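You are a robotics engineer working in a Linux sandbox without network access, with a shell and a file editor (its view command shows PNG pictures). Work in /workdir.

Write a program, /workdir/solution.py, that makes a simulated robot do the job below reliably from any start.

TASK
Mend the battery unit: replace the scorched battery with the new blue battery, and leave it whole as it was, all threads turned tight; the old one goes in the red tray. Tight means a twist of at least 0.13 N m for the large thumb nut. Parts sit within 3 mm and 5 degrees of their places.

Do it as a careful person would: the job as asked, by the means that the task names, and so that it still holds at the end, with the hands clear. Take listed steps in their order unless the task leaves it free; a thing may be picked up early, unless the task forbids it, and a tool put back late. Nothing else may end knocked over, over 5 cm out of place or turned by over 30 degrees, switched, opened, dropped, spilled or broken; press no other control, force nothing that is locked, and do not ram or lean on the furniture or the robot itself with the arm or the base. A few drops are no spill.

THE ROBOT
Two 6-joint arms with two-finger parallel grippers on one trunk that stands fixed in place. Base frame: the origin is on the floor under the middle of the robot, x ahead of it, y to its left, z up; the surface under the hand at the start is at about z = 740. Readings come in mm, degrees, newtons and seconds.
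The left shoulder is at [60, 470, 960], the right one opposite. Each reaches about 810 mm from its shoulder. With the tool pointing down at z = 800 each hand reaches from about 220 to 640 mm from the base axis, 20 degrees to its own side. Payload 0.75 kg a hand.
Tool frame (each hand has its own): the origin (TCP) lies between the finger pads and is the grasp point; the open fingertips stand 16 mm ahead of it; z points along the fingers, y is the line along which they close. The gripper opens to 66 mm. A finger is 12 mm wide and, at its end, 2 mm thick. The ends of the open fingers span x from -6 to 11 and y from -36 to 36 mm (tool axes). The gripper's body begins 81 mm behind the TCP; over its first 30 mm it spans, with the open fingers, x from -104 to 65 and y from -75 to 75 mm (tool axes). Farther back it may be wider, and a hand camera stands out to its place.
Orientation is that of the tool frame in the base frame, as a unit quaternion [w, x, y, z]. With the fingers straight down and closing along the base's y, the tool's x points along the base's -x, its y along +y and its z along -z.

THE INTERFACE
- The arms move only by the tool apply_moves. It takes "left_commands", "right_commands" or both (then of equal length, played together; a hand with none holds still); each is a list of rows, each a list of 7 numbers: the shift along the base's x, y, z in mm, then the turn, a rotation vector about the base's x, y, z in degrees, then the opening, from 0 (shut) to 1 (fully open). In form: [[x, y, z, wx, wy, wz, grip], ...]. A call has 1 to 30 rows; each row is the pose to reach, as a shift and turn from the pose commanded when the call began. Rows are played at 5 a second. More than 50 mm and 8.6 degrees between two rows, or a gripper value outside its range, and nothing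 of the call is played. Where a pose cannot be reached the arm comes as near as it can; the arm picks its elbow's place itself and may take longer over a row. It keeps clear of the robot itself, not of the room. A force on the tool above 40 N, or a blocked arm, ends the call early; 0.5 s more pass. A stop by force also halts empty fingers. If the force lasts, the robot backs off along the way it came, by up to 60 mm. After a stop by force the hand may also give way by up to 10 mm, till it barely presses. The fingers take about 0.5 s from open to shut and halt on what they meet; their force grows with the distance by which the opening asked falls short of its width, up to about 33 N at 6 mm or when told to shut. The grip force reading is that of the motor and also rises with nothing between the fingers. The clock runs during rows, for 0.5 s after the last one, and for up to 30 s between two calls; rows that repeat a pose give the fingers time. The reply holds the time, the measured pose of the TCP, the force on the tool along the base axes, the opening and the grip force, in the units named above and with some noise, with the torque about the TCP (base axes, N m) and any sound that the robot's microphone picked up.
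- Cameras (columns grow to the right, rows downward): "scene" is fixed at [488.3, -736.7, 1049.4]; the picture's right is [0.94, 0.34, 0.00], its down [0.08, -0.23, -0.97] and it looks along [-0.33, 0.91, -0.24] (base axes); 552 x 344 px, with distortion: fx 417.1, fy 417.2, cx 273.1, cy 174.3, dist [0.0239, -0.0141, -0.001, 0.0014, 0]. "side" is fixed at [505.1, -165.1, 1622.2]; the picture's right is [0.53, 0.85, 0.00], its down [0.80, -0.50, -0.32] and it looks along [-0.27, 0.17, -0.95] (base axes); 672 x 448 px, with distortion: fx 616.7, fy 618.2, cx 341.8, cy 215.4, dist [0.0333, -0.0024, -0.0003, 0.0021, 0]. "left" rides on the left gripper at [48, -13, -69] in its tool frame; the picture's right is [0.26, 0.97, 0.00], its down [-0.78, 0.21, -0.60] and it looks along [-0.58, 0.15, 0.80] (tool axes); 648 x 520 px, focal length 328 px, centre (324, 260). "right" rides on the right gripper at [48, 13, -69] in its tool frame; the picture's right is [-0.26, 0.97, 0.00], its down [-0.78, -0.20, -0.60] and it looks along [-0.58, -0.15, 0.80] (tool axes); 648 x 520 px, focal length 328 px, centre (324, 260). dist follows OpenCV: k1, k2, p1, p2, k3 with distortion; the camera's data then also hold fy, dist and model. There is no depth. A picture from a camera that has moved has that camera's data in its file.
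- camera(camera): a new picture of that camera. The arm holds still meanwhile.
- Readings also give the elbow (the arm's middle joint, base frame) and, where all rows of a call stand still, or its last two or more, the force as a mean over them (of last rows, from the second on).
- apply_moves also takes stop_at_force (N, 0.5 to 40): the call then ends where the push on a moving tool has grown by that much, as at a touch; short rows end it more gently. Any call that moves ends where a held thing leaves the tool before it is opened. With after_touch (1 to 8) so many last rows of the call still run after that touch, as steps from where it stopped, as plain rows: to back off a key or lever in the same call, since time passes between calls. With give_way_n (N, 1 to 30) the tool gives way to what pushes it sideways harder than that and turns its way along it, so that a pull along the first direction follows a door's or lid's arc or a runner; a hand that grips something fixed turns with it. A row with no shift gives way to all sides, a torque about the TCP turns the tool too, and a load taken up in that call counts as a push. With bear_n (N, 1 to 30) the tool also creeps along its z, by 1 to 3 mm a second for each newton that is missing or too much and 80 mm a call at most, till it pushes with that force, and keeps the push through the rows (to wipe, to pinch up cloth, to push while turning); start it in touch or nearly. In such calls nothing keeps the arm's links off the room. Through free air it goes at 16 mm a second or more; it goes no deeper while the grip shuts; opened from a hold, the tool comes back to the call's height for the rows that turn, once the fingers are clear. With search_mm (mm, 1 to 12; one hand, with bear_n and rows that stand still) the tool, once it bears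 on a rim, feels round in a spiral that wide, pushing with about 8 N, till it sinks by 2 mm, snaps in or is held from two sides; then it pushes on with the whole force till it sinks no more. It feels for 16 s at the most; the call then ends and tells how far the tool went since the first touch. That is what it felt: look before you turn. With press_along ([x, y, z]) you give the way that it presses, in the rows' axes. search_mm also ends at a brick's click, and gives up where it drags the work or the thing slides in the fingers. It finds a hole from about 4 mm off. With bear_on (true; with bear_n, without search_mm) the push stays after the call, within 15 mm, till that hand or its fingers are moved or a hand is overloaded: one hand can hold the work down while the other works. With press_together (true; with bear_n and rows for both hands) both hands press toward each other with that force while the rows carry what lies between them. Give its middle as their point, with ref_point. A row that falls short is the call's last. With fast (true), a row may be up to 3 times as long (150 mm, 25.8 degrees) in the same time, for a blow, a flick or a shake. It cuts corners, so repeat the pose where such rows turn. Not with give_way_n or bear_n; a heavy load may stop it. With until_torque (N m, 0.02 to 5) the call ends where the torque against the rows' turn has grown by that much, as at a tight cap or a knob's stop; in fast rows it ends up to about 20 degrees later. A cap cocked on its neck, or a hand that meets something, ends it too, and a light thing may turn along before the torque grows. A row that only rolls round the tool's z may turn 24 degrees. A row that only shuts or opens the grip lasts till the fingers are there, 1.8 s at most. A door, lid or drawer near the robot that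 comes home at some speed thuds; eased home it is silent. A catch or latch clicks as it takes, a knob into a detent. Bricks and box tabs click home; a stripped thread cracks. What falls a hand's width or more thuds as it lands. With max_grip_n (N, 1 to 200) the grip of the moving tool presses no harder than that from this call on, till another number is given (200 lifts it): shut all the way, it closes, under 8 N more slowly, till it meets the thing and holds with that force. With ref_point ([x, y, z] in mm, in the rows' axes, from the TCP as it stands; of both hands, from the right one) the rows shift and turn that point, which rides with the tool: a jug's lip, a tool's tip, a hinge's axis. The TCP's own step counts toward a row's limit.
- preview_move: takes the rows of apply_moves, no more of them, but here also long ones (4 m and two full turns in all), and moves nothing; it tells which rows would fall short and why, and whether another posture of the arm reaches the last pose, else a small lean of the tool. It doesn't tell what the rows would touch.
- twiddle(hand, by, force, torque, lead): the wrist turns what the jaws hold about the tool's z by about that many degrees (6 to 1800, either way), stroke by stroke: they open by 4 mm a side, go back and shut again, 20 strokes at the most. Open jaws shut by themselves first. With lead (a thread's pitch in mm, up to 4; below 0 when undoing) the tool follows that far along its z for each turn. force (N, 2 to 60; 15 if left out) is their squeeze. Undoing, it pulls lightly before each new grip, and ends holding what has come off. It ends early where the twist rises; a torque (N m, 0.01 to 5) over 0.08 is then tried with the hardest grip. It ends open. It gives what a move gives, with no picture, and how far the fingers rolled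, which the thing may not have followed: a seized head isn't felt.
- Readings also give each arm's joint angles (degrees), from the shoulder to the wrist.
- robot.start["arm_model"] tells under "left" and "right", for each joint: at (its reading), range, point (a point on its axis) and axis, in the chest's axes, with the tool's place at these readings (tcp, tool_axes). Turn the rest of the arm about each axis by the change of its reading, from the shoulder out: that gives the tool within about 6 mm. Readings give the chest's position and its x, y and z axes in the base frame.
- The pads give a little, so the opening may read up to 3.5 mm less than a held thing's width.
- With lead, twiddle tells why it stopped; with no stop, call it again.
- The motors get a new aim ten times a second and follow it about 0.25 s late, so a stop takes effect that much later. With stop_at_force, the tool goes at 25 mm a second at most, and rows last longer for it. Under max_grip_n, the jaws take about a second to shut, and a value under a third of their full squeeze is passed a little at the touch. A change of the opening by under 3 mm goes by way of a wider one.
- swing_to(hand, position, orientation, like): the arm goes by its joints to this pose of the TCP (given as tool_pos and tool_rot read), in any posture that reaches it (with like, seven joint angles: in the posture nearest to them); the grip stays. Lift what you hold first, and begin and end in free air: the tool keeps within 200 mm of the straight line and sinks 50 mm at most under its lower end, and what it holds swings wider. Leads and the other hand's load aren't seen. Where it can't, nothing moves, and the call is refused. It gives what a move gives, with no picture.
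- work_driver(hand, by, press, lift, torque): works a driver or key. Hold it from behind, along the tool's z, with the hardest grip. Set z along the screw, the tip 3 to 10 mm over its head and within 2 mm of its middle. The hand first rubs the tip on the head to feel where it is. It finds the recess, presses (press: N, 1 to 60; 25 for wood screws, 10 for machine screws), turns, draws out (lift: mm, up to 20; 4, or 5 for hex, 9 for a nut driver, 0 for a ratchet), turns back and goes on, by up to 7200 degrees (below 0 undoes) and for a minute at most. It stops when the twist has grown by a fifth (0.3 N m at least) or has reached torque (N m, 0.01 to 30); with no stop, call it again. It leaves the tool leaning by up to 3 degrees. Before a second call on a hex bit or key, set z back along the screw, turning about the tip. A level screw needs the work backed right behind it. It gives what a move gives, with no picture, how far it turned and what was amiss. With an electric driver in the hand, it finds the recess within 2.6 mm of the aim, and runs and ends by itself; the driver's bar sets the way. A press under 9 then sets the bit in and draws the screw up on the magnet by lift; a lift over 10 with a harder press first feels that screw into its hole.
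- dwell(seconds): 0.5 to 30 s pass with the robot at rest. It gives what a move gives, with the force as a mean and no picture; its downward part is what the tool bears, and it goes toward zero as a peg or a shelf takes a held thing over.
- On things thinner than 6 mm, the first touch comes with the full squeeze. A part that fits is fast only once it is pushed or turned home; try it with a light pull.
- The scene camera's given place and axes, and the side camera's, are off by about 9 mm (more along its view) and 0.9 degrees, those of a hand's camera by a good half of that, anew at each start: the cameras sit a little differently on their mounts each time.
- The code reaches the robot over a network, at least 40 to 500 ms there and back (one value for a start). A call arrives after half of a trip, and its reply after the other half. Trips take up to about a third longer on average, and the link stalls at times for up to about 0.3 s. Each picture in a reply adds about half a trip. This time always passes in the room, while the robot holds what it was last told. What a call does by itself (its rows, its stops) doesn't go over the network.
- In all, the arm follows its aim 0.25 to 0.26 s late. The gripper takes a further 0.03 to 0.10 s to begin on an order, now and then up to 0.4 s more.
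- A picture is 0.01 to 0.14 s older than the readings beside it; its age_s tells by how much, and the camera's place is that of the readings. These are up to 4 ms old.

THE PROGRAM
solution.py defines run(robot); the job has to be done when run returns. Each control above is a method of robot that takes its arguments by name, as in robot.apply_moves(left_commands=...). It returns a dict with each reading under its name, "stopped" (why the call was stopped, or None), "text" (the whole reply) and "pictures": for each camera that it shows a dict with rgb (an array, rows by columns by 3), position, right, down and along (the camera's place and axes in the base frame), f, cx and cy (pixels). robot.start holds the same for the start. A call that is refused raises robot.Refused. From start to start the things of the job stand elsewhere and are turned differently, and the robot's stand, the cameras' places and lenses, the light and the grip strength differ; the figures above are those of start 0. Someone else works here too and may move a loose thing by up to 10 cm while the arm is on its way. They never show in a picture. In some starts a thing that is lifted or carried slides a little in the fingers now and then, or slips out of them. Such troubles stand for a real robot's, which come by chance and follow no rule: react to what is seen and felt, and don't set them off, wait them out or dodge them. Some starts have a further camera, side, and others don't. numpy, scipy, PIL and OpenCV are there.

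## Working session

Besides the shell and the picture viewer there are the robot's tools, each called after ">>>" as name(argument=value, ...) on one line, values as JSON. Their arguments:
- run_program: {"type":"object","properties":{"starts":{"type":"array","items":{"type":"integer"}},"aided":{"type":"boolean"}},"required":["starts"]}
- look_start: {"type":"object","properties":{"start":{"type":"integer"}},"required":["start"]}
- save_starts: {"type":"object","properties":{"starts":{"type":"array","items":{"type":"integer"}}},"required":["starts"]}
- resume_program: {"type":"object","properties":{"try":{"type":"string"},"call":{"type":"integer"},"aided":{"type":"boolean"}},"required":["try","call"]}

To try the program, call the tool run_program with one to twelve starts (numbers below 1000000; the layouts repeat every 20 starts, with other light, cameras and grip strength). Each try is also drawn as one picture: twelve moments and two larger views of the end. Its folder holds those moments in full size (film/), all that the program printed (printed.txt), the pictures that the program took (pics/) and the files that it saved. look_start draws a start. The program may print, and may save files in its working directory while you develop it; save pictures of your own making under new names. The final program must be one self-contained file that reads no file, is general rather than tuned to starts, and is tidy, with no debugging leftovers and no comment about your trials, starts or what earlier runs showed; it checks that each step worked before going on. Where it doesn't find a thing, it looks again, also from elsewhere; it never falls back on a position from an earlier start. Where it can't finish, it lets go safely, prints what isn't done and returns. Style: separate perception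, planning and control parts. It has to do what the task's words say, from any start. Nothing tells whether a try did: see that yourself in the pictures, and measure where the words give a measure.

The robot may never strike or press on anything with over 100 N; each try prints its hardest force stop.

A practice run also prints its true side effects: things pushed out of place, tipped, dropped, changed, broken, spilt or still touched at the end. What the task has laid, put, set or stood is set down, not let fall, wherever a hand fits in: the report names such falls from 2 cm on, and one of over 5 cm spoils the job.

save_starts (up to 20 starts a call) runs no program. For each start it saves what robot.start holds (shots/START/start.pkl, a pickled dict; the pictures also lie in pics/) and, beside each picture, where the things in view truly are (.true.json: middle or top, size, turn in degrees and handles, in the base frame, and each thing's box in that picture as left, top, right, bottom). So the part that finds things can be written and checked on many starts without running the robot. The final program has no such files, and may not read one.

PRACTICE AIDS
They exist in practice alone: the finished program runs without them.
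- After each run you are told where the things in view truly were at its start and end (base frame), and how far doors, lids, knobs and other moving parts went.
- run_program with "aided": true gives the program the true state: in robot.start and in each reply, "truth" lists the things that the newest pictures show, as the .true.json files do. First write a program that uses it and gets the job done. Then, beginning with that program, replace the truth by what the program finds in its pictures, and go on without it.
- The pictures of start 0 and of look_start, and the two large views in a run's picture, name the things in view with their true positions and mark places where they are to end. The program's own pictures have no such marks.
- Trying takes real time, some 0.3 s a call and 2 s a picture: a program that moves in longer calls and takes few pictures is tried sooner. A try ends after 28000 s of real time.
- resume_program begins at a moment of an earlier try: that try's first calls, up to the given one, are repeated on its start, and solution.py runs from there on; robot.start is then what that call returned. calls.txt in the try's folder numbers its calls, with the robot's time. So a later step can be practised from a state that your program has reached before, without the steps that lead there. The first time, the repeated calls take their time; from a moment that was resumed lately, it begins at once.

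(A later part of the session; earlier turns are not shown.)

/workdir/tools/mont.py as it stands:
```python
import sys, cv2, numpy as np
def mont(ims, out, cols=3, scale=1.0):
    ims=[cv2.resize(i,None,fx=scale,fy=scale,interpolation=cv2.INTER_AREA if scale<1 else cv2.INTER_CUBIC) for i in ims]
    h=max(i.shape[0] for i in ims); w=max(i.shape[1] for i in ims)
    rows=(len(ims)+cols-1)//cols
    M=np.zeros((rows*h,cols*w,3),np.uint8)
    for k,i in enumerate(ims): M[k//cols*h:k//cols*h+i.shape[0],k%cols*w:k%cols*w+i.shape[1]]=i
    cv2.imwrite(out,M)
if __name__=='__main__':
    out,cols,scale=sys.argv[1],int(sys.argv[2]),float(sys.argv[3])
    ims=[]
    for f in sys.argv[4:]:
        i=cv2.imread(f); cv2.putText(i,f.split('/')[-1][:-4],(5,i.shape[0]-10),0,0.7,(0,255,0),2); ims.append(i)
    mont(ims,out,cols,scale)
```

View /workdir/view/a.jpg

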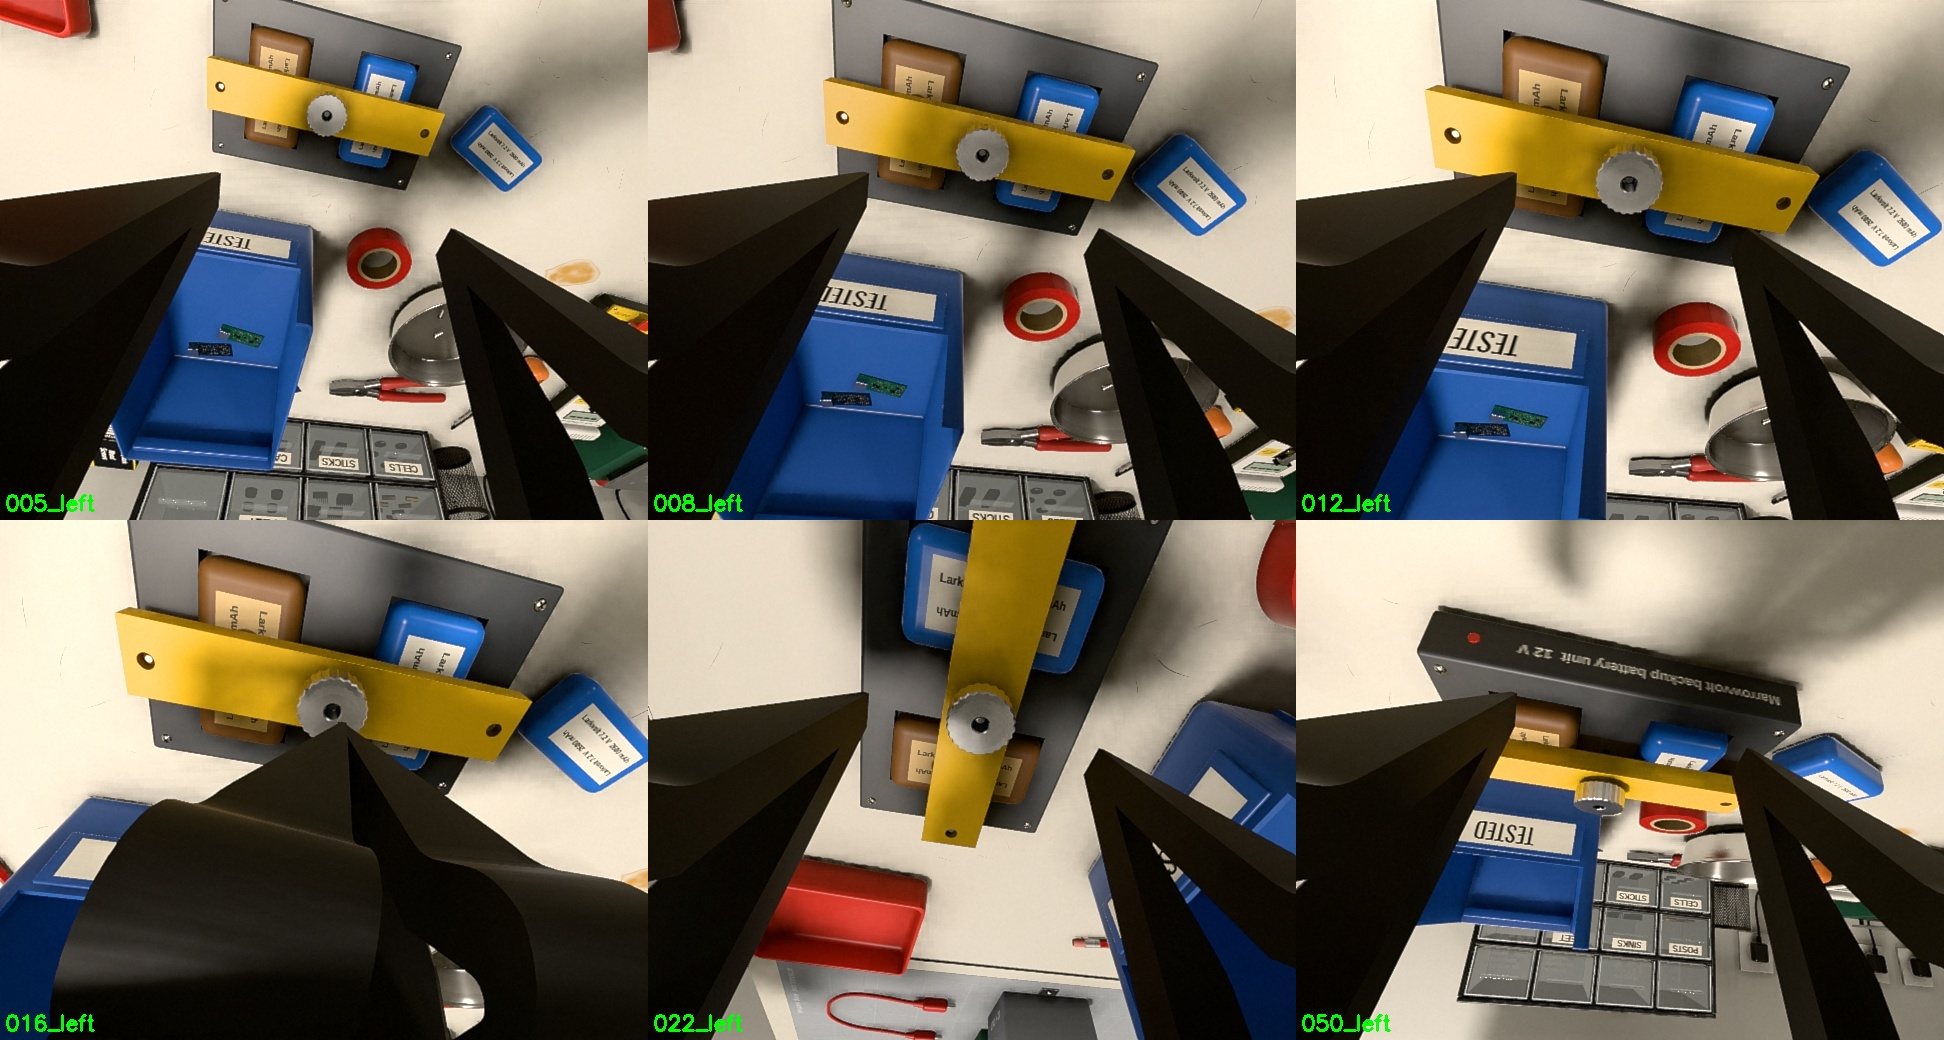

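```bash
cd /workdir; cat > tools/rec.py <<'E'
import pickle
class Rec:
    """Development wrapper: records every call and reply."""
    def __init__(s, robot):
        s._r=robot; s.start=robot.start; s.Refused=robot.Refused; s.log=[('start',{},robot.start)]
    def __getattr__(s, name):
        f=getattr(s._r,name)
        def call(**k):
            r=f(**k); s.log.append((name,k,r)); return r
        return call
    def save(s):
        import copy
        out=[]
        for n,k,r in s.log:
            r=dict(r)
            if r.get('pictures'): r['pictures']={c:{a:b for a,b in p.items() if a!='rgb'} for c,p in r['pictures'].items()}
            out.append((n,k,r))
        pickle.dump(out,open('log.pkl','wb'))
E
cat > solution.py <<'E'
import numpy as np, sys
sys.path.insert(0,'/workdir/tools')
from rec import Rec
from scipy.spatial.transform import Rotation as Rot
def Rq(q): return Rot.from_quat([q[1],q[2],q[3],q[0]])
DOWN=Rot.from_matrix(np.diag([-1.,1,-1]))
def run(robot):
    robot=Rec(robot)
    H=('left','right')
    cmd={h:(np.array(robot.start[h+'_tool_pos']),Rq(robot.start[h+'_tool_rot'])) for h in H}
    def go(T,hold=0,step=25):
        D={h:(T[h][0]-cmd[h][0],np.degrees((T[h][1]*cmd[h][1].inv()).as_rotvec())) for h in H}
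        n=int(max(max(1,np.ceil(np.linalg.norm(d)/step),np.ceil(np.linalg.norm(w)/7)) for d,w in D.values()))
        k={h+'_commands':[[float(x) for x in (*(D[h][0]*min(i,n)/n),*(D[h][1]*min(i,n)/n),1)] for i in range(1,n+1+hold)] for h in H}
        r=robot.apply_moves(**k); cmd.update(T); return r
    C={'left':np.array([380.,90,900]),'right':np.array([380.,-230,900])}
    go({h:(C[h],DOWN) for h in H})
    for s in (0.5,0.5,2,5): robot.dwell(seconds=s)
    for ax in range(3):
        for v in list(range(0,25,3))+list(range(21,-25,-3))+list(range(-21,1,3)):
            e=np.zeros(3); e[ax]=v
            go({h:(C[h]+e,DOWN) for h in H})
    rng=np.random.default_rng(0)
    for i in range(60):
        s=rng.choice([3,10,30])
        go({h:(C[h]+np.clip(rng.normal(size=3)*s,-45,45),Rot.from_rotvec(rng.normal(size=3)*s/10,degrees=True)*DOWN) for h in H},hold=int(rng.choice([0,0,3])))
        if i%4==0: robot.dwell(seconds=1)
    robot.save()
E
```

```text
(no output)
```

>>> run_program(starts=[0])

```text
start 0: the program ran to its end; ended at 219 s after 179 calls; force stops 0; side effects: none; picture: runs/003_start0/film.png
truly, at the start (base frame, mm): blue battery middle [415.0, 44.0, 763.0], turned -90.0 degrees; blue battery middle [423.0, 148.0, 749.0], turned -24.0 degrees; yellow clamp bar middle [415.0, 10.0, 778.0], turned -90.0 degrees; large thumb nut middle [415.0, 10.0, 789.0], turned -90.0 degrees; scorched battery middle [415.0, -24.0, 763.0], turned -90.0 degrees; red tray top [347.0, -196.0, 744.0], turned -94.0 degrees; battery unit case middle [415.0, 10.0, 765.0], turned -90.0 degrees; insulating tape middle [545.0, 90.0, 749.0], turned -90.0 degrees; small screw middle [599.0, 179.0, 756.0], turned 70.0 degrees; small screw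 middle [611.0, 222.0, 756.0], turned -24.0 degrees; steel parts dish middle [620.0, 200.0, 761.0], turned -90.0 degrees; small screw middle [631.0, 190.0, 756.0], turned 23.0 degrees; red tray middle [347.0, -196.0, 753.0], turned -94.0 degrees; tester's TEST key middle [574.0, 357.0, 764.0], slid to -0.0 (shut 0.0, open 2.0); cell tester's contact clip middle [565.0, 383.0, 770.0], turned to -0.0 degrees (shut 0.0, open 100.0); cell tester middle [595.0, 380.0, 754.0], turned -96.0 degrees
truly, at the end (base frame, mm): blue battery middle [415.0, 44.0, 763.0], turned -90.0 degrees; blue battery middle [423.0, 148.0, 749.0], turned -24.0 degrees; yellow clamp bar middle [415.0, 10.0, 778.0], turned -90.0 degrees; large thumb nut middle [415.0, 10.0, 789.0], turned -90.0 degrees; scorched battery middle [415.0, -24.0, 763.0], turned -90.0 degrees; red tray top [347.0, -196.0, 744.0], turned -94.0 degrees; red tray middle [347.0, -196.0, 753.0], turned -94.0 degrees; battery unit case middle [415.0, 10.0, 765.0], turned -90.0 degrees; red plug middle [451.0, -360.0, 746.0], turned -90.0 degrees; insulating tape middle [545.0, 90.0, 749.0], turned -90.0 degrees; red lead middle [365.0, -410.0, 743.0]; small screw middle [599.0, 179.0, 756.0], turned 70.0 degrees; red plug middle [451.0, -460.0, 746.0], turned -90.0 degrees; pencil middle [635.0, -195.0, 744.0], turned 8.0 degrees; small screw middle [611.0, 222.0, 756.0], turned -24.0 degrees; steel parts dish middle [620.0, 200.0, 761.0], turned -90.0 degrees
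truly, parts that move: tester's TEST key slides from 0 (shut) to 2 (open) mm: -0 at the start, -0 to -0 on the way, -0 at the end; cell tester's contact clip turns from 0 (shut) to 100 (open) degrees: -0 at the start, -0 to -0 on the way, -0 at the end
```

```bash
cd /workdir; python3 -c "import matplotlib; print(matplotlib.__version__)"; cat > tools/kin.py <<'E'
import numpy as np
from scipy.spatial.transform import Rotation as Rot
def Rq(q): return Rot.from_quat([q[1],q[2],q[3],q[0]])
IDX=[0,1,3,4,5,6]
class Kin:
    def __init__(s,start,h):
        m=start['arm_model'][h]; c=np.array(start['chest position'])
        s.q0=np.array(m['at'])[IDX]; s.P=np.array(m['point'])[IDX]+c; s.A=np.array(m['axis'])[IDX]; s.A/=np.linalg.norm(s.A,axis=1)[:,None]
        s.p=np.array(m['tcp'])+c; s.R=Rot.from_matrix(np.array(m['tool_axes']).T).as_matrix()
    def fk(s,q):
        R=np.eye(3); t=np.zeros(3); ax=[];pt=[]
        for i in range(6):
            ax.append(R@s.A[i]); pt.append(R@s.P[i]+t)
            r=Rot.from_rotvec(s.A[i]*np.radians(q[i]-s.q0[i])).as_matrix()
            t=t+R@(s.P[i]-r@s.P[i]); R=R@r
        p=R@s.p+t; ax=np.array(ax); pt=np.array(pt)
        J=np.vstack([np.radians(np.cross(ax,p-pt)).T,ax.T])
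        return p,R@s.R,J
    def ik(s,p,R,q):
        q=np.array(q,float)
        for i in range(20):
            p1,R1,J=s.fk(q); e=np.r_[p-p1,Rot.from_matrix(R@R1.T).as_rotvec(degrees=True)]
            d=np.linalg.solve(J,e); q+=d*min(1,20/np.abs(d).max())
            if np.abs(d).max()<1e-4: break
        return q
E
cat > tools/sysid.py <<'E'
import pickle,sys,numpy as np
sys.path.insert(0,'tools')
from kin import *
np.set_printoptions(precision=2,suppress=True,linewidth=200)
L=pickle.load(open(sys.argv[1]+'/log.pkl','rb')); S=L[0][2]
h=sys.argv[2]
K=Kin(S,h); p=np.array(S[h+'_tool_pos']); R=Rq(S[h+'_tool_rot']).as_matrix()
qc0=K.q0
for i,(n,k,r) in enumerate(L[1:]):
    if n=='apply_moves':
        row=np.array(k[h+'_commands'][-1]); p=p+row[:3]; R=Rot.from_rotvec(row[3:6],degrees=True).as_matrix()@R
    qj=np.array(r[h+'_joint angles'])[IDX]
    pm=np.array(r[h+'_tool_pos']); Rm=Rq(r[h+'_tool_rot']).as_matrix()
    qm=K.ik(pm,Rm,qj); qc=K.ik(p,R,qj)
    if int(sys.argv[3])<=i<int(sys.argv[4]): print(i,n[:5],'dqc',qc-qc0,'err',qm-qc,'xyz',pm-p, 'fk',np.round(np.linalg.norm(K.fk(qj)[0]-pm),1))
    qc0=qc
E
python3 tools/sysid.py runs/003_start0 left 0 72
```

```text
0 apply dqc [ 6.   11.69 -3.58 -0.09 -9.06  6.29] err [-0.16 -0.78  1.37 -0.05 -0.18 -0.26] xyz [-2.3  5.1 -0.1] fk 0.2
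1 dwell dqc [ 0.  0. -0. -0.  0.  0.] err [-0.14 -0.73  1.26 -0.05 -0.12 -0.25] xyz [-2.2  4.8  0. ] fk 0.4
2 dwell dqc [ 0. -0.  0.  0.  0.  0.] err [-0.15 -0.68  1.15 -0.05 -0.06 -0.25] xyz [-2.   4.6  0.1] fk 0.2
3 dwell dqc [-0.  0.  0.  0. -0. -0.] err [-0.07 -0.69  1.16 -0.14 -0.14 -0.15] xyz [-2.1  4.2  0.1] fk 0.9
4 dwell dqc [ 0. -0. -0.  0.  0.  0.] err [-0.07 -0.64  1.1  -0.15 -0.28 -0.14] xyz [-1.6  3.6  0. ] fk 0.5
5 apply dqc [0. 0. 0. 0. 0. 0.] err [-0.06 -0.62  1.07 -0.15 -0.27 -0.13] xyz [-1.6  3.5  0. ] fk 0.5
6 apply dqc [-0.26  0.39 -0.68 -0.    0.29 -0.26] err [ 0.2  -0.71  1.33 -0.15 -0.44  0.13] xyz [-3.7  2.5 -0.5] fk 0.4
7 apply dqc [-0.26  0.4  -0.69 -0.    0.29 -0.26] err [ 0.31 -0.5   0.84 -0.17 -0.33  0.35] xyz [-3.2  0.5  0.1] fk 0.6
8 apply dqc [-0.26  0.4  -0.7  -0.    0.3  -0.26] err [ 0.2  -0.64  1.07 -0.17 -0.42  0.13] xyz [-2.9  1.6  0.2] fk 0.3
9 apply dqc [-0.26  0.41 -0.71 -0.    0.3  -0.26] err [ 0.3  -0.65  0.99 -0.17 -0.33  0.23] xyz [-3.5  0.9  0.7] fk 0.6
10 apply dqc [-0.26  0.41 -0.72 -0.    0.31 -0.26] err [ 0.25 -0.63  0.9  -0.17 -0.26  0.18] xyz [-3.1  1.   1. ] fk 0.5
11 apply dqc [-0.25  0.42 -0.73 -0.    0.31 -0.25] err [ 0.4  -0.48  0.78 -0.17 -0.29  0.33] xyz [-3.7 -0.3  0.3] fk 0.4
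12 apply dqc [-0.25  0.43 -0.75 -0.    0.32 -0.25] err [ 0.31 -0.43  0.61 -0.17 -0.17  0.24] xyz [-2.9 -0.1  0.7] fk 0.7
13 apply dqc [-0.25  0.43 -0.76 -0.    0.33 -0.25] err [ 0.27 -0.44  0.78 -0.17 -0.33  0.31] xyz [-2.8  0.3  0. ] fk 0.2
14 apply dqc [ 0.25 -0.43  0.76  0.   -0.33  0.25] err [ 0.02 -0.01  0.02 -0.17 -0.    0.06] xyz [0.2 0.3 0. ] fk 0.2
15 apply dqc [ 0.25 -0.43  0.75  0.   -0.32  0.25] err [-0.05  0.43 -0.11 -0.14  0.18 -0.13] xyz [ 0.3  1.  -3.2] fk 0.2
16 apply dqc [ 0.25 -0.42  0.73  0.   -0.31  0.25] err [-0.02  0.87 -0.14 -0.2   0.17 -0.19] xyz [ 0.   1.2 -7. ] fk 0.3
17 apply dqc [ 0.26 -0.41  0.72  0.   -0.31  0.26] err [ 0.    1.21 -0.24 -0.17  0.26 -0.18] xyz [-0.3  1.2 -9.4] fk 0.5
18 apply dqc [ 0.26 -0.41  0.71  0.   -0.3   0.26] err [-0.06  1.18 -0.21 -0.16  0.26 -0.24] xyz [ 0.   1.6 -9.3] fk 0.7
19 apply dqc [ 0.26 -0.4   0.7   0.   -0.3   0.26] err [-0.13  1.16 -0.25 -0.25  0.24 -0.29] xyz [ 0.9  2.  -8.9] fk 0.3
20 apply dqc [ 0.26 -0.4   0.69  0.   -0.29  0.26] err [-0.12  1.12 -0.08 -0.17  0.03 -0.19] xyz [ 0.6  1.8 -9.3] fk 0.3
21 apply dqc [ 0.26 -0.39  0.68  0.   -0.29  0.26] err [-0.14  1.21 -0.16 -0.16  0.02 -0.2 ] xyz [ 0.9  1.6 -9.7] fk 0.4
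22 apply dqc [ 0.27 -0.39  0.67  0.   -0.28  0.27] err [-0.07  1.19 -0.26 -0.16  0.14 -0.13] xyz [ 0.5  1.1 -9. ] fk 0.4
23 apply dqc [ 0.27 -0.38  0.66  0.   -0.27  0.27] err [-0.02  1.04 -0.01 -0.15  0.04 -0.2 ] xyz [-0.3  1.4 -8.9] fk 0.4
24 apply dqc [ 0.27 -0.38  0.65  0.   -0.27  0.27] err [ 0.06  0.95  0.05 -0.14  0.07 -0.13] xyz [-1.   1.2 -8.4] fk 0.6
25 apply dqc [ 0.27 -0.37  0.64  0.   -0.27  0.27] err [-0.07  0.84  0.22 -0.14  0.   -0.25] xyz [-0.5  2.3 -8.3] fk 0.4
26 apply dqc [ 0.27 -0.37  0.63  0.   -0.26  0.27] err [-0.02  0.97  0.15 -0.13 -0.05 -0.09] xyz [-0.6  1.7 -9. ] fk 0.3
27 apply dqc [ 0.28 -0.36  0.62  0.   -0.26  0.28] err [ 0.    1.03  0.   -0.13  0.04 -0.07] xyz [-0.5  1.3 -8.7] fk 0.8
28 apply dqc [ 0.28 -0.36  0.61  0.   -0.25  0.28] err [ 0.02  0.85  0.05 -0.12  0.17 -0.06] xyz [-0.9  1.6 -7.4] fk 0.7
29 apply dqc [ 0.28 -0.36  0.6   0.   -0.25  0.28] err [-0.01  0.87 -0.03 -0.21  0.16 -0.06] xyz [-0.2  1.6 -7.2] fk 0.7
30 apply dqc [-0.28  0.36 -0.6  -0.    0.25 -0.28] err [ 0.27  0.41  0.76 -0.21 -0.17  0.23] xyz [-3.6  2.  -7.2] fk 0.5
31 apply dqc [-0.28  0.36 -0.61 -0.    0.25 -0.28] err [ 0.33  0.01  1.28 -0.24 -0.44  0.41] xyz [-4.7  2.7 -6.4] fk 0.2
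32 apply dqc [-0.28  0.36 -0.62 -0.    0.26 -0.28] err [ 0.2  -0.29  0.9  -0.21 -0.18  0.27] xyz [-3.1  2.2 -2. ] fk 0.3
33 apply dqc [-0.27  0.37 -0.63 -0.    0.26 -0.27] err [ 0.2  -0.77  1.23 -0.17 -0.44  0.25] xyz [-3.3  2.3  0.4] fk 0.4
34 apply dqc [-0.27  0.37 -0.64 -0.    0.27 -0.27] err [ 0.01 -0.73  1.   -0.19 -0.42  0.07] xyz [-1.4  2.5  1.2] fk 0.3
35 apply dqc [-0.27  0.38 -0.65 -0.    0.27 -0.27] err [ 0.09 -0.56  0.87 -0.17 -0.29  0.02] xyz [-1.9  2.   0.5] fk 0.2
36 apply dqc [-0.27  0.38 -0.66 -0.    0.27 -0.27] err [ 0.07 -0.55  0.92 -0.09 -0.45 -0.02] xyz [-1.8  1.7  0.1] fk 0.5
37 apply dqc [-0.27  0.39 -0.67 -0.    0.28 -0.27] err [ 0.1  -0.57  0.88 -0.09 -0.39  0.13] xyz [-2.   1.5  0.5] fk 0.2
38 apply dqc [ 0.  0. -0.  0. -0.  0.] err [ 0.09 -0.53  0.81 -0.09 -0.36  0.12] xyz [-1.8  1.4  0.5] fk 0.6
39 apply dqc [-0.22 -0.46  0.79 -0.   -0.33 -0.22] err [ 0.14 -0.06 -0.02 -0.09  0.    0.17] xyz [-0.6 -0.7  0.6] fk 0.6
40 apply dqc [-0.23 -0.45  0.78 -0.   -0.33 -0.23] err [ 0.13  0.39  0.22 -0.11  0.05  0.17] xyz [-1.7  0.8 -4.4] fk 0.4
41 apply dqc [-0.23 -0.45  0.77 -0.   -0.32 -0.23] err [ 0.12  0.78  0.14 -0.17  0.16  0.17] xyz [-1.7  1.3 -7.3] fk 0.3
42 apply dqc [-0.23 -0.44  0.76 -0.   -0.31 -0.23] err [ 0.18  0.94 -0.01 -0.17  0.14  0.12] xyz [-1.7  0.5 -7.9] fk 0.6
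43 apply dqc [-0.23 -0.44  0.75 -0.   -0.31 -0.23] err [ 0.24  0.78  0.1  -0.18  0.18  0.18] xyz [-2.4  0.6 -7.1] fk 0.2
44 apply dqc [-0.23 -0.43  0.74 -0.   -0.3  -0.23] err [-0.01  0.66  0.27 -0.11  0.05 -0.09] xyz [-1.2  2.  -6.9] fk 0.4
45 apply dqc [-0.24 -0.43  0.73 -0.   -0.3  -0.24] err [ 0.07  0.81 -0.04 -0.11  0.21  0.11] xyz [-1.1  0.9 -6.6] fk 0.6
46 apply dqc [-0.24 -0.43  0.72 -0.   -0.29 -0.24] err [ 0.15  0.86 -0.13 -0.19  0.34  0.21] xyz [-1.4  0.7 -6.5] fk 0.8
47 apply dqc [ 0.24  0.43 -0.72  0.    0.29  0.24] err [-0.1   0.41  0.61 -0.19  0.05 -0.04] xyz [-1.4  3.8 -6.4] fk 0.7
48 apply dqc [ 0.24  0.43 -0.73  0.    0.3   0.24] err [-0.04 -0.03  0.9  -0.05 -0.3  -0.25] xyz [-2.   3.  -4.2] fk 0.7
49 apply dqc [ 0.23  0.43 -0.74  0.    0.3   0.23] err [-0.06 -0.46  0.91 -0.08 -0.37 -0.27] xyz [-1.3  2.7 -0.7] fk 0.5
50 apply dqc [ 0.23  0.44 -0.75  0.    0.31  0.23] err [-0.05 -0.55  0.69 -0.18 -0.3  -0.22] xyz [-0.5  2.1  1.2] fk 0.4
51 apply dqc [ 0.23  0.44 -0.76  0.    0.31  0.23] err [-0.   -0.57  0.79 -0.18 -0.37 -0.18] xyz [-0.9  2.   0.9] fk 0.2
52 apply dqc [ 0.23  0.45 -0.77  0.    0.32  0.23] err [-0.   -0.71  1.09 -0.09 -0.46 -0.09] xyz [-1.8  2.6  0.6] fk 0.7
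53 apply dqc [ 0.23  0.45 -0.78  0.    0.33  0.23] err [-0.12 -0.72  1.05 -0.09 -0.41 -0.21] xyz [-1.   3.2  0.9] fk 0.3
54 apply dqc [ 0.22  0.46 -0.79  0.    0.33  0.22] err [-0.25 -0.68  1.11 -0.09 -0.5  -0.34] xyz [-0.1  3.9  0.3] fk 0.5
55 apply dqc [ 0.22  0.47 -0.8   0.    0.34  0.22] err [-0.05 -0.64  0.91 -0.09 -0.34 -0.14] xyz [-1.1  2.5  1. ] fk 0.5
56 apply dqc [ 0.22  0.47 -0.82  0.    0.35  0.22] err [-0.01 -0.68  1.09 -0.09 -0.49 -0.1 ] xyz [-1.6  2.5  0.4] fk 0.6
57 apply dqc [ 0.22  0.48 -0.83  0.    0.35  0.22] err [-0.1  -0.64  1.08 -0.09 -0.51 -0.19] xyz [-0.9  2.9  0.2] fk 0.7
58 apply dqc [ 0.22  0.48 -0.84  0.    0.36  0.22] err [-0.02 -0.72  1.07 -0.09 -0.43 -0.23] xyz [-1.5  2.6  0.9] fk 0.8
59 apply dqc [ 0.21  0.49 -0.86  0.    0.37  0.21] err [-0.11 -0.7   0.94 -0.09 -0.32 -0.32] xyz [-0.7  2.9  1.4] fk 0.3
60 apply dqc [ 0.21  0.5  -0.87  0.    0.37  0.21] err [-0.11 -0.85  1.28 -0.09 -0.51 -0.2 ] xyz [-1.2  3.5  1. ] fk 0.7
61 apply dqc [ 0.21  0.5  -0.89  0.    0.38  0.21] err [-0.1  -0.89  1.23 -0.09 -0.41 -0.2 ] xyz [-1.2  3.5  1.7] fk 0.7
62 apply dqc [ 0.21  0.51 -0.9   0.    0.39  0.21] err [-0.22 -0.67  1.05 -0.09 -0.45 -0.31] xyz [0.1 3.5 0.7] fk 0.5
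63 apply dqc [-0.21 -0.51  0.9  -0.   -0.39 -0.21] err [-0.   -0.14  0.12 -0.09 -0.04 -0.09] xyz [0.1 0.4 0.7] fk 0.7
64 apply dqc [-0.21 -0.5   0.89 -0.   -0.38 -0.21] err [ 0.21  0.25  0.41 -0.04 -0.25  0.1 ] xyz [-2.2  0.  -4.3] fk 0.9
65 apply dqc [-0.21 -0.5   0.87 -0.   -0.37 -0.21] err [ 0.16  0.8  -0.02 -0.17 -0.03  0.2 ] xyz [-1.1  0.  -7. ] fk 0.9
66 apply dqc [-0.21 -0.49  0.86 -0.   -0.37 -0.21] err [ 0.2   1.31 -0.37 -0.12  0.29  0.23] xyz [-1.5 -0.3 -9.7] fk 0.8
67 apply dqc [-0.22 -0.48  0.84 -0.   -0.36 -0.22] err [ 0.19  1.14  0.03 -0.13  0.06  0.11] xyz [ -2.    0.5 -10.2] fk 0.6
68 apply dqc [-0.22 -0.48  0.83 -0.   -0.35 -0.22] err [ 0.16  1.32 -0.29 -0.13  0.2   0.19] xyz [ -1.2   0.  -10.1] fk 0.3
69 apply dqc [-0.22 -0.47  0.82 -0.   -0.35 -0.22] err [ 0.07  1.21 -0.17 -0.15  0.03  0.12] xyz [-0.5  0.4 -9.7] fk 0.4
70 apply dqc [-0.22 -0.47  0.8  -0.   -0.34 -0.22] err [ 0.27  0.92  0.17 -0.15 -0.02  0.32] xyz [-2.6  0.2 -8.8] fk 0.7
71 apply dqc [ 0. -0.  0. -0.  0.  0.] err [ 0.27  0.88  0.26 -0.15 -0.07  0.31] xyz [-2.7  0.4 -8.9] fk 0.8Traceback (most recent call last):
  File "<string>", line 1, in <module>
    import matplotlib; print(matplotlib.__version__)
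    ^^^^^^^^^^^^^^^^^
ModuleNotFoundError: No module named 'matplotlib'
```

```bash
cd /workdir; python3 -c "
import cv2,numpy as np
a=cv2.imread('runs/002_start0/pics/012_left.png')[0:290,110:580]
b=cv2.imread('runs/002_start0/pics/050_left.png')[70:310,100:570]
cv2.imwrite('view/a.png',cv2.resize(np.vstack([a,b]),None,fx=2.6,fy=2.6,interpolation=cv2.INTER_CUBIC))
"
python3 - <<'E'
import pickle,numpy as np,sys
sys.path.insert(0,'/workdir/tools')
from kin import *
np.set_printoptions(precision=2,suppress=True,linewidth=200)
for s in range(0,20,2):
    d=pickle.load(open(f'/workdir/shots/{s}/start.pkl','rb'))
    o=[]
    for h in ('left','right'):
        R=Rq(d[h+'_tool_rot']).as_matrix(); p=np.array(d[h+'_tool_pos']); c=d['pictures'][h]
        o+= [R.T@(c['position']-p), R.T@c['along'], c['f'], c['rgb'].shape[:2], 'dist' in c]
    print(s,*o)
E
```

```text
0 [ 48.04 -12.4  -68.15] [-0.58  0.15  0.8 ] 327.9 (520, 648) False [ 47.65  12.1  -70.3 ] [-0.58 -0.15  0.8 ] 327.9 (520, 648) False
2 [ 47.79 -12.91 -67.95] [-0.58  0.15  0.8 ] 327.9 (520, 648) False [ 50.09  13.98 -68.57] [-0.58 -0.15  0.8 ] 327.9 (520, 648) False
4 [ 47.53 -12.34 -67.61] [-0.58  0.15  0.8 ] 327.9 (520, 648) False [ 48.26  12.28 -70.65] [-0.58 -0.15  0.8 ] 327.9 (520, 648) False
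6 [ 47.96 -13.33 -68.01] [-0.58  0.15  0.8 ] 327.9 (520, 648) False [ 47.79  12.96 -70.46] [-0.58 -0.15  0.8 ] 327.9 (520, 648) False
8 [ 47.49 -13.14 -67.61] [-0.58  0.15  0.8 ] 327.9 (520, 648) False [ 47.96  12.72 -70.63] [-0.58 -0.15  0.8 ] 327.9 (520, 648) False
10 [ 46.45 -12.89 -65.69] [-0.58  0.15  0.8 ] 327.9 (520, 648) False [ 47.89  13.09 -70.06] [-0.58 -0.15  0.8 ] 327.9 (520, 648) False
12 [ 47.32 -12.94 -68.11] [-0.58  0.15  0.8 ] 327.9 (520, 648) False [ 48.21  12.99 -70.15] [-0.58 -0.15  0.8 ] 327.9 (520, 648) False
14 [ 47.67 -13.29 -68.14] [-0.58  0.15  0.8 ] 327.9 (520, 648) False [ 47.81  13.14 -70.33] [-0.58 -0.16  0.8 ] 327.9 (520, 648) False
16 [ 47.89 -11.98 -67.67] [-0.58  0.15  0.8 ] 327.9 (520, 648) False [ 47.61  12.14 -70.47] [-0.58 -0.15  0.8 ] 327.9 (520, 648) False
18 [ 47.4  -13.17 -67.89] [-0.58  0.15  0.8 ] 327.9 (520, 648) False [ 48.2   13.04 -70.59] [-0.58 -0.15  0.8 ] 327.9 (520, 648) False
```

View /workdir/view/a.png

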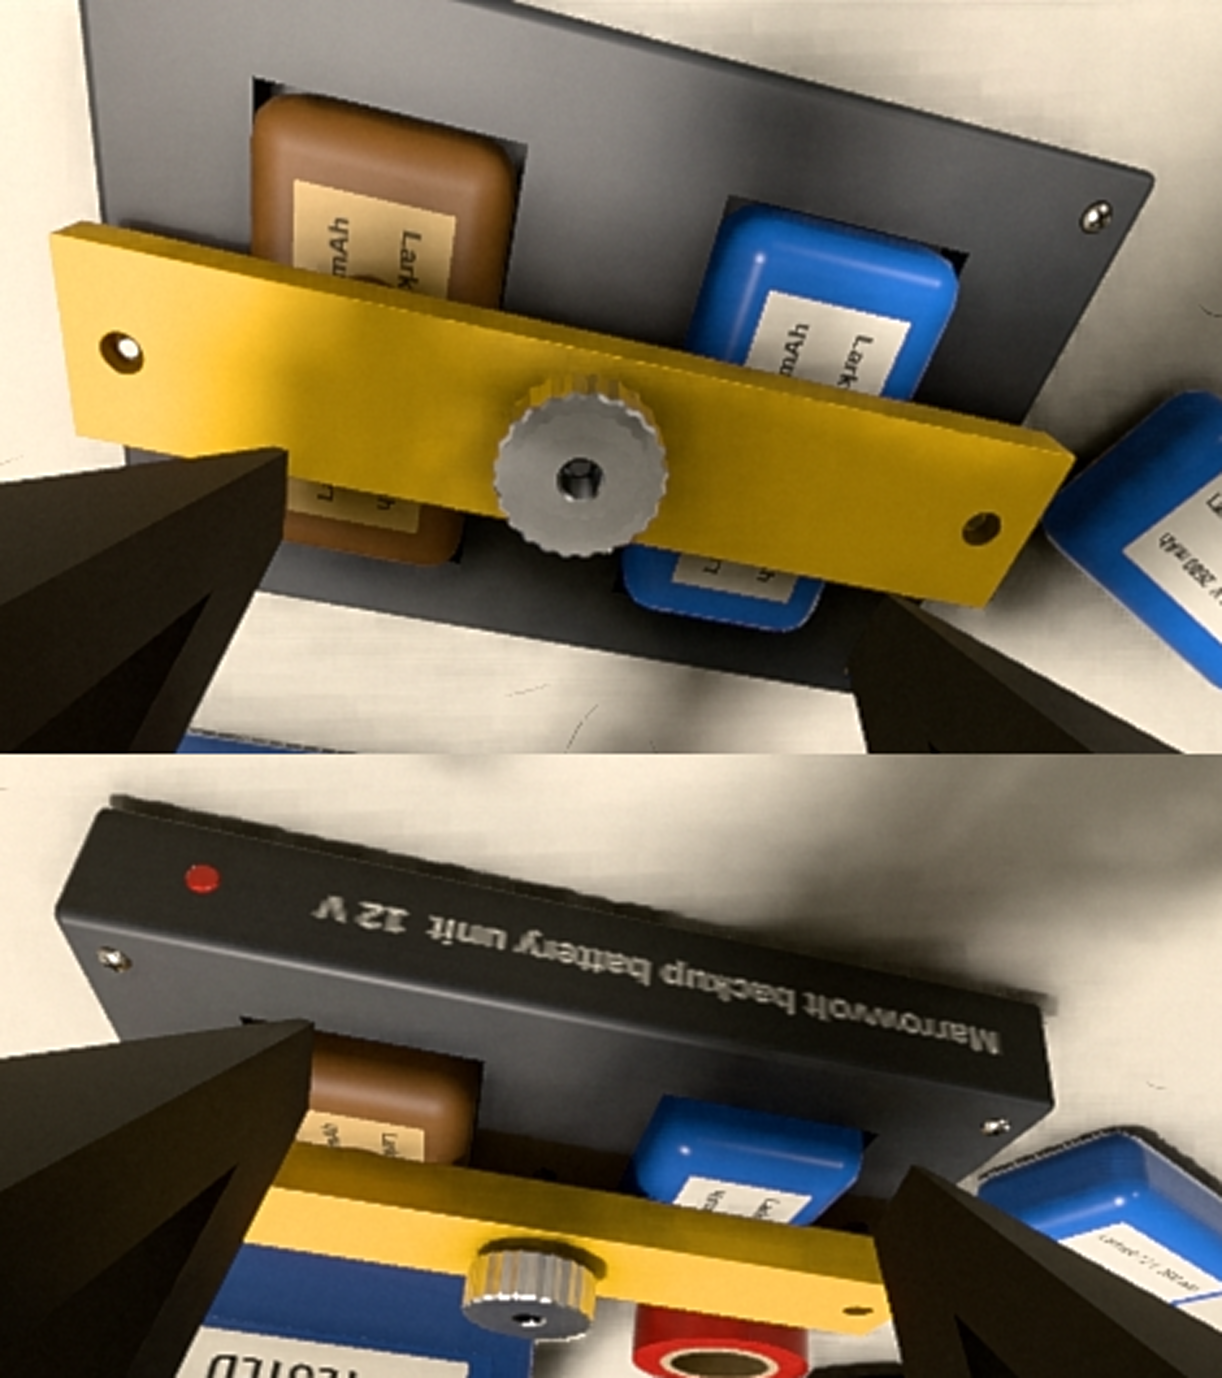

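```bash
cd /workdir; cat > solution.py <<'E'
import numpy as np, sys
sys.path.insert(0,'/workdir/tools')
from rec import Rec
from scipy.spatial.transform import Rotation as Rot
def Rq(q): return Rot.from_quat([q[1],q[2],q[3],q[0]])
DOWN=Rot.from_matrix(np.diag([-1.,1,-1]))
def Z(a): return Rot.from_euler('z',a,degrees=True)
def run(robot):
    robot=Rec(robot)
    H=('left','right')
    cmd={h:(np.array(robot.start[h+'_tool_pos']),Rq(robot.start[h+'_tool_rot'])) for h in H}
    G={'left':1.,'right':1.}
    def go(T,hold=1,step=30):
        T={h:(np.array(T[h][0],float),T[h][1]) if h in T else cmd[h] for h in H}
        D={h:(T[h][0]-cmd[h][0],np.degrees((T[h][1]*cmd[h][1].inv()).as_rotvec())) for h in H}
        n=int(max(max(1,np.ceil(np.linalg.norm(d)/step),np.ceil(np.linalg.norm(w)/7)) for d,w in D.values()))
        k={h+'_commands':[[float(x) for x in (*(D[h][0]*min(i,n)/n),*(D[h][1]*min(i,n)/n),G[h])] for i in range(1,n+1+hold)] for h in H}
        r=robot.apply_moves(**k); cmd.update(T); return r
    T={t['name']:t for t in robot.start['truth'] if 'centre' in t}
    c=np.array(T['large thumb nut']['centre'])
    # fingers against the plain bench, own camera
    go({'left':(c+[-70,260,60],Z(20)*DOWN),'right':(c+[0,-330,200],DOWN)})
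    for g in (1,0.75,0.5,0.25,0):
        G['left']=g; go({}); robot.camera(camera='left')
    G['left']=1.
    go({'left':(c+[-70,260,130],DOWN)})
    # roll about the tool axis over the unit
    for h,o,home in (('left','right',c+[-50,330,200]),('right','left',c+[0,-330,200])):
        go({h:(c+[0,0,130],DOWN)})
        for a in (-90,-45,0,45,90):
            go({h:(c+[0,0,75],Z(a)*DOWN)}); robot.camera(camera=h)
        go({h:(c+[0,0,130],DOWN)})
        go({h:(home,DOWN)})
    go({'right':(c+[-90,90,140],Z(60)*DOWN)})
    go({'right':(c+[-90,110,90],Z(60)*DOWN)})
    for g in (1,0.75,0.5,0.25,0):
        G['right']=g; go({}); robot.camera(camera='right')
    G['right']=1.
    go({'right':(c+[-50,-110,200],Z(90)*DOWN)})
    go({'right':(c+[-50,-90,170],Rot.from_euler('x',35,degrees=True)*Z(90)*DOWN),'left':(c+[-50,130,130],Z(90)*DOWN)})
    robot.camera(camera='right')
    go({'left':(c+[-50,110,130],Z(0)*DOWN)})
    robot.camera(camera='right')
    robot.save()
E
```

```text
(no output)
```

>>> run_program(starts=[0,20], aided=true)

```text
start 0: the program ran to its end; ended at 85 s after 55 calls; force stops 0; side effects: none; picture: runs/004_start0/film.png
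truly, at the start (base frame, mm): blue battery middle [415.0, 44.0, 763.0], turned -90.0 degrees; blue battery middle [423.0, 148.0, 749.0], turned -24.0 degrees; yellow clamp bar middle [415.0, 10.0, 778.0], turned -90.0 degrees; large thumb nut middle [415.0, 10.0, 789.0], turned -90.0 degrees; scorched battery middle [415.0, -24.0, 763.0], turned -90.0 degrees; red tray top [347.0, -196.0, 744.0], turned -94.0 degrees; battery unit case middle [415.0, 10.0, 765.0], turned -90.0 degrees; insulating tape middle [545.0, 90.0, 749.0], turned -90.0 degrees; small screw middle [599.0, 179.0, 756.0], turned 70.0 degrees; small screw middle [611.0, 222.0, 756.0], turned -24.0 degrees; steel parts dish middle [620.0, 200.0, 761.0], turned -90.0 degrees; small screw middle [631.0, 190.0, 756.0], turned 23.0 degrees; red tray middle [347.0, -196.0, 753.0], turned -94.0 degrees; tester's TEST key middle [574.0, 357.0, 764.0], slid to -0.0 (shut 0.0, open 2.0); cell tester's contact clip middle [565.0, 383.0, 770.0], turned to -0.0 degrees (shut 0.0, open 100.0); cell tester middle [595.0, 380.0, 754.0], turned -96.0 degrees
truly, at the end (base frame, mm): blue battery middle [415.0, 44.0, 763.0], turned -90.0 degrees; blue battery middle [423.0, 148.0, 749.0], turned -24.0 degrees; yellow clamp bar middle [415.0, 10.0, 778.0], turned -90.0 degrees; large thumb nut middle [415.0, 10.0, 789.0], turned -90.0 degrees; scorched battery middle [415.0, -24.0, 763.0], turned -90.0 degrees; red tray top [347.0, -196.0, 744.0], turned -94.0 degrees; battery unit case middle [415.0, 10.0, 765.0], turned -90.0 degrees; red tray middle [347.0, -196.0, 753.0], turned -94.0 degrees; insulating tape middle [545.0, 90.0, 749.0], turned -90.0 degrees; small screw middle [599.0, 179.0, 756.0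], turned 70.0 degrees; small screw middle [611.0, 222.0, 756.0], turned -24.0 degrees; steel parts dish middle [620.0, 200.0, 761.0], turned -90.0 degrees; small screw middle [631.0, 190.0, 756.0], turned 23.0 degrees; tester's TEST key middle [574.0, 357.0, 764.0], slid to -0.0 (shut 0.0, open 2.0); red lead middle [365.0, -410.0, 743.0]; parts bin middle [640.0, -50.0, 802.0], turned -90.0 degrees
truly, parts that move: tester's TEST key slides from 0 (shut) to 2 (open) mm: -0 at the start, -0 to -0 on the way, -0 at the end; cell tester's contact clip turns from 0 (shut) to 100 (open) degrees: -0 at the start, -0 to -0 on the way, -0 at the end

start 20: the program ran to its end; ended at 91 s after 55 calls; force stops 0; side effects: none; picture: runs/004_start20/film.png
truly, at the start (base frame, mm): blue battery middle [415.0, 44.0, 763.0], turned -90.0 degrees; blue battery middle [423.0, 148.0, 749.0], turned -24.0 degrees; yellow clamp bar middle [415.0, 10.0, 778.0], turned -90.0 degrees; large thumb nut middle [415.0, 10.0, 789.0], turned -90.0 degrees; scorched battery middle [415.0, -24.0, 763.0], turned -90.0 degrees; red tray top [347.0, -196.0, 744.0], turned -94.0 degrees; red tray middle [347.0, -196.0, 753.0], turned -94.0 degrees; battery unit case middle [415.0, 10.0, 765.0], turned -90.0 degrees; insulating tape middle [545.0, 90.0, 749.0], turned -90.0 degrees; red plug middle [451.0, -360.0, 746.0], turned -90.0 degrees; parts bin middle [640.0, -50.0, 802.0], turned -90.0 degrees; red lead middle [365.0, -410.0, 743.0]; pencil middle [635.0, -195.0, 744.0], turned 8.0 degrees; steel parts dish middle [620.0, 200.0, 761.0], turned -90.0 degrees; red plug middle [451.0, -460.0, 746.0], turned -90.0 degrees; used adapter board middle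 [695.0, -35.0, 748.0], turned -104.0 degrees
truly, at the end (base frame, mm): blue battery middle [415.0, 44.0, 763.0], turned -90.0 degrees; blue battery middle [423.0, 148.0, 749.0], turned -24.0 degrees; yellow clamp bar middle [415.0, 10.0, 778.0], turned -90.0 degrees; large thumb nut middle [415.0, 10.0, 789.0], turned -90.0 degrees; scorched battery middle [415.0, -24.0, 763.0], turned -90.0 degrees; red tray top [347.0, -196.0, 744.0], turned -94.0 degrees; battery unit case middle [415.0, 10.0, 765.0], turned -90.0 degrees; red tray middle [347.0, -196.0, 753.0], turned -94.0 degrees; insulating tape middle [545.0, 90.0, 749.0], turned -90.0 degrees; steel parts dish middle [620.0, 200.0, 761.0], turned -90.0 degrees; red plug middle [451.0, -360.0, 746.0], turned -90.0 degrees; tester's TEST key middle [574.0, 357.0, 764.0], slid to -0.0 (shut 0.0, open 2.0); red lead middle [365.0, -410.0, 743.0]; parts bin middle [640.0, -50.0, 802.0], turned -90.0 degrees; pencil middle [635.0, -195.0, 744.0], turned 8.0 degrees; cell tester's contact clip middle [565.0, 383.0, 770.0], turned to -0.0 degrees (shut 0.0, open 100.0)
truly, parts that move: cell tester's contact clip turns from 0 (shut) to 100 (open) degrees: -0 at the start, -0 to -0 on the way, -0 at the end; tester's TEST key slides from 0 (shut) to 2 (open) mm: -0 at the start, -0 to -0 on the way, -0 at the end
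```

```bash
cd /workdir; ls runs/004_start0/pics/*.png | xargs -n1 basename | tr '\n' ' '; python3 -c "
import cv2,numpy as np,glob,sys
sys.path.insert(0,'tools')
from mont import mont
F=sorted(glob.glob('runs/004_start0/pics/*.png'))[4:]
g=lambda f:(255*(cv2.imread(f)/255)**0.5).astype(np.uint8)
mont([g(F[i]) for i in (0,2,4,15,-2,-1)],'view/a.jpg',3,1)
"
```

```text
000_left.png 000_right.png 000_scene.png 000_side.png 003_left.png 006_left.png 008_left.png 010_left.png 013_left.png 018_left.png 020_left.png 023_left.png 025_left.png 028_left.png 035_right.png 037_right.png 040_right.png 042_right.png 045_right.png 053_right.png 055_right.png 057_right.png 059_right.png 062_right.png 066_right.png 068_right.png 
```

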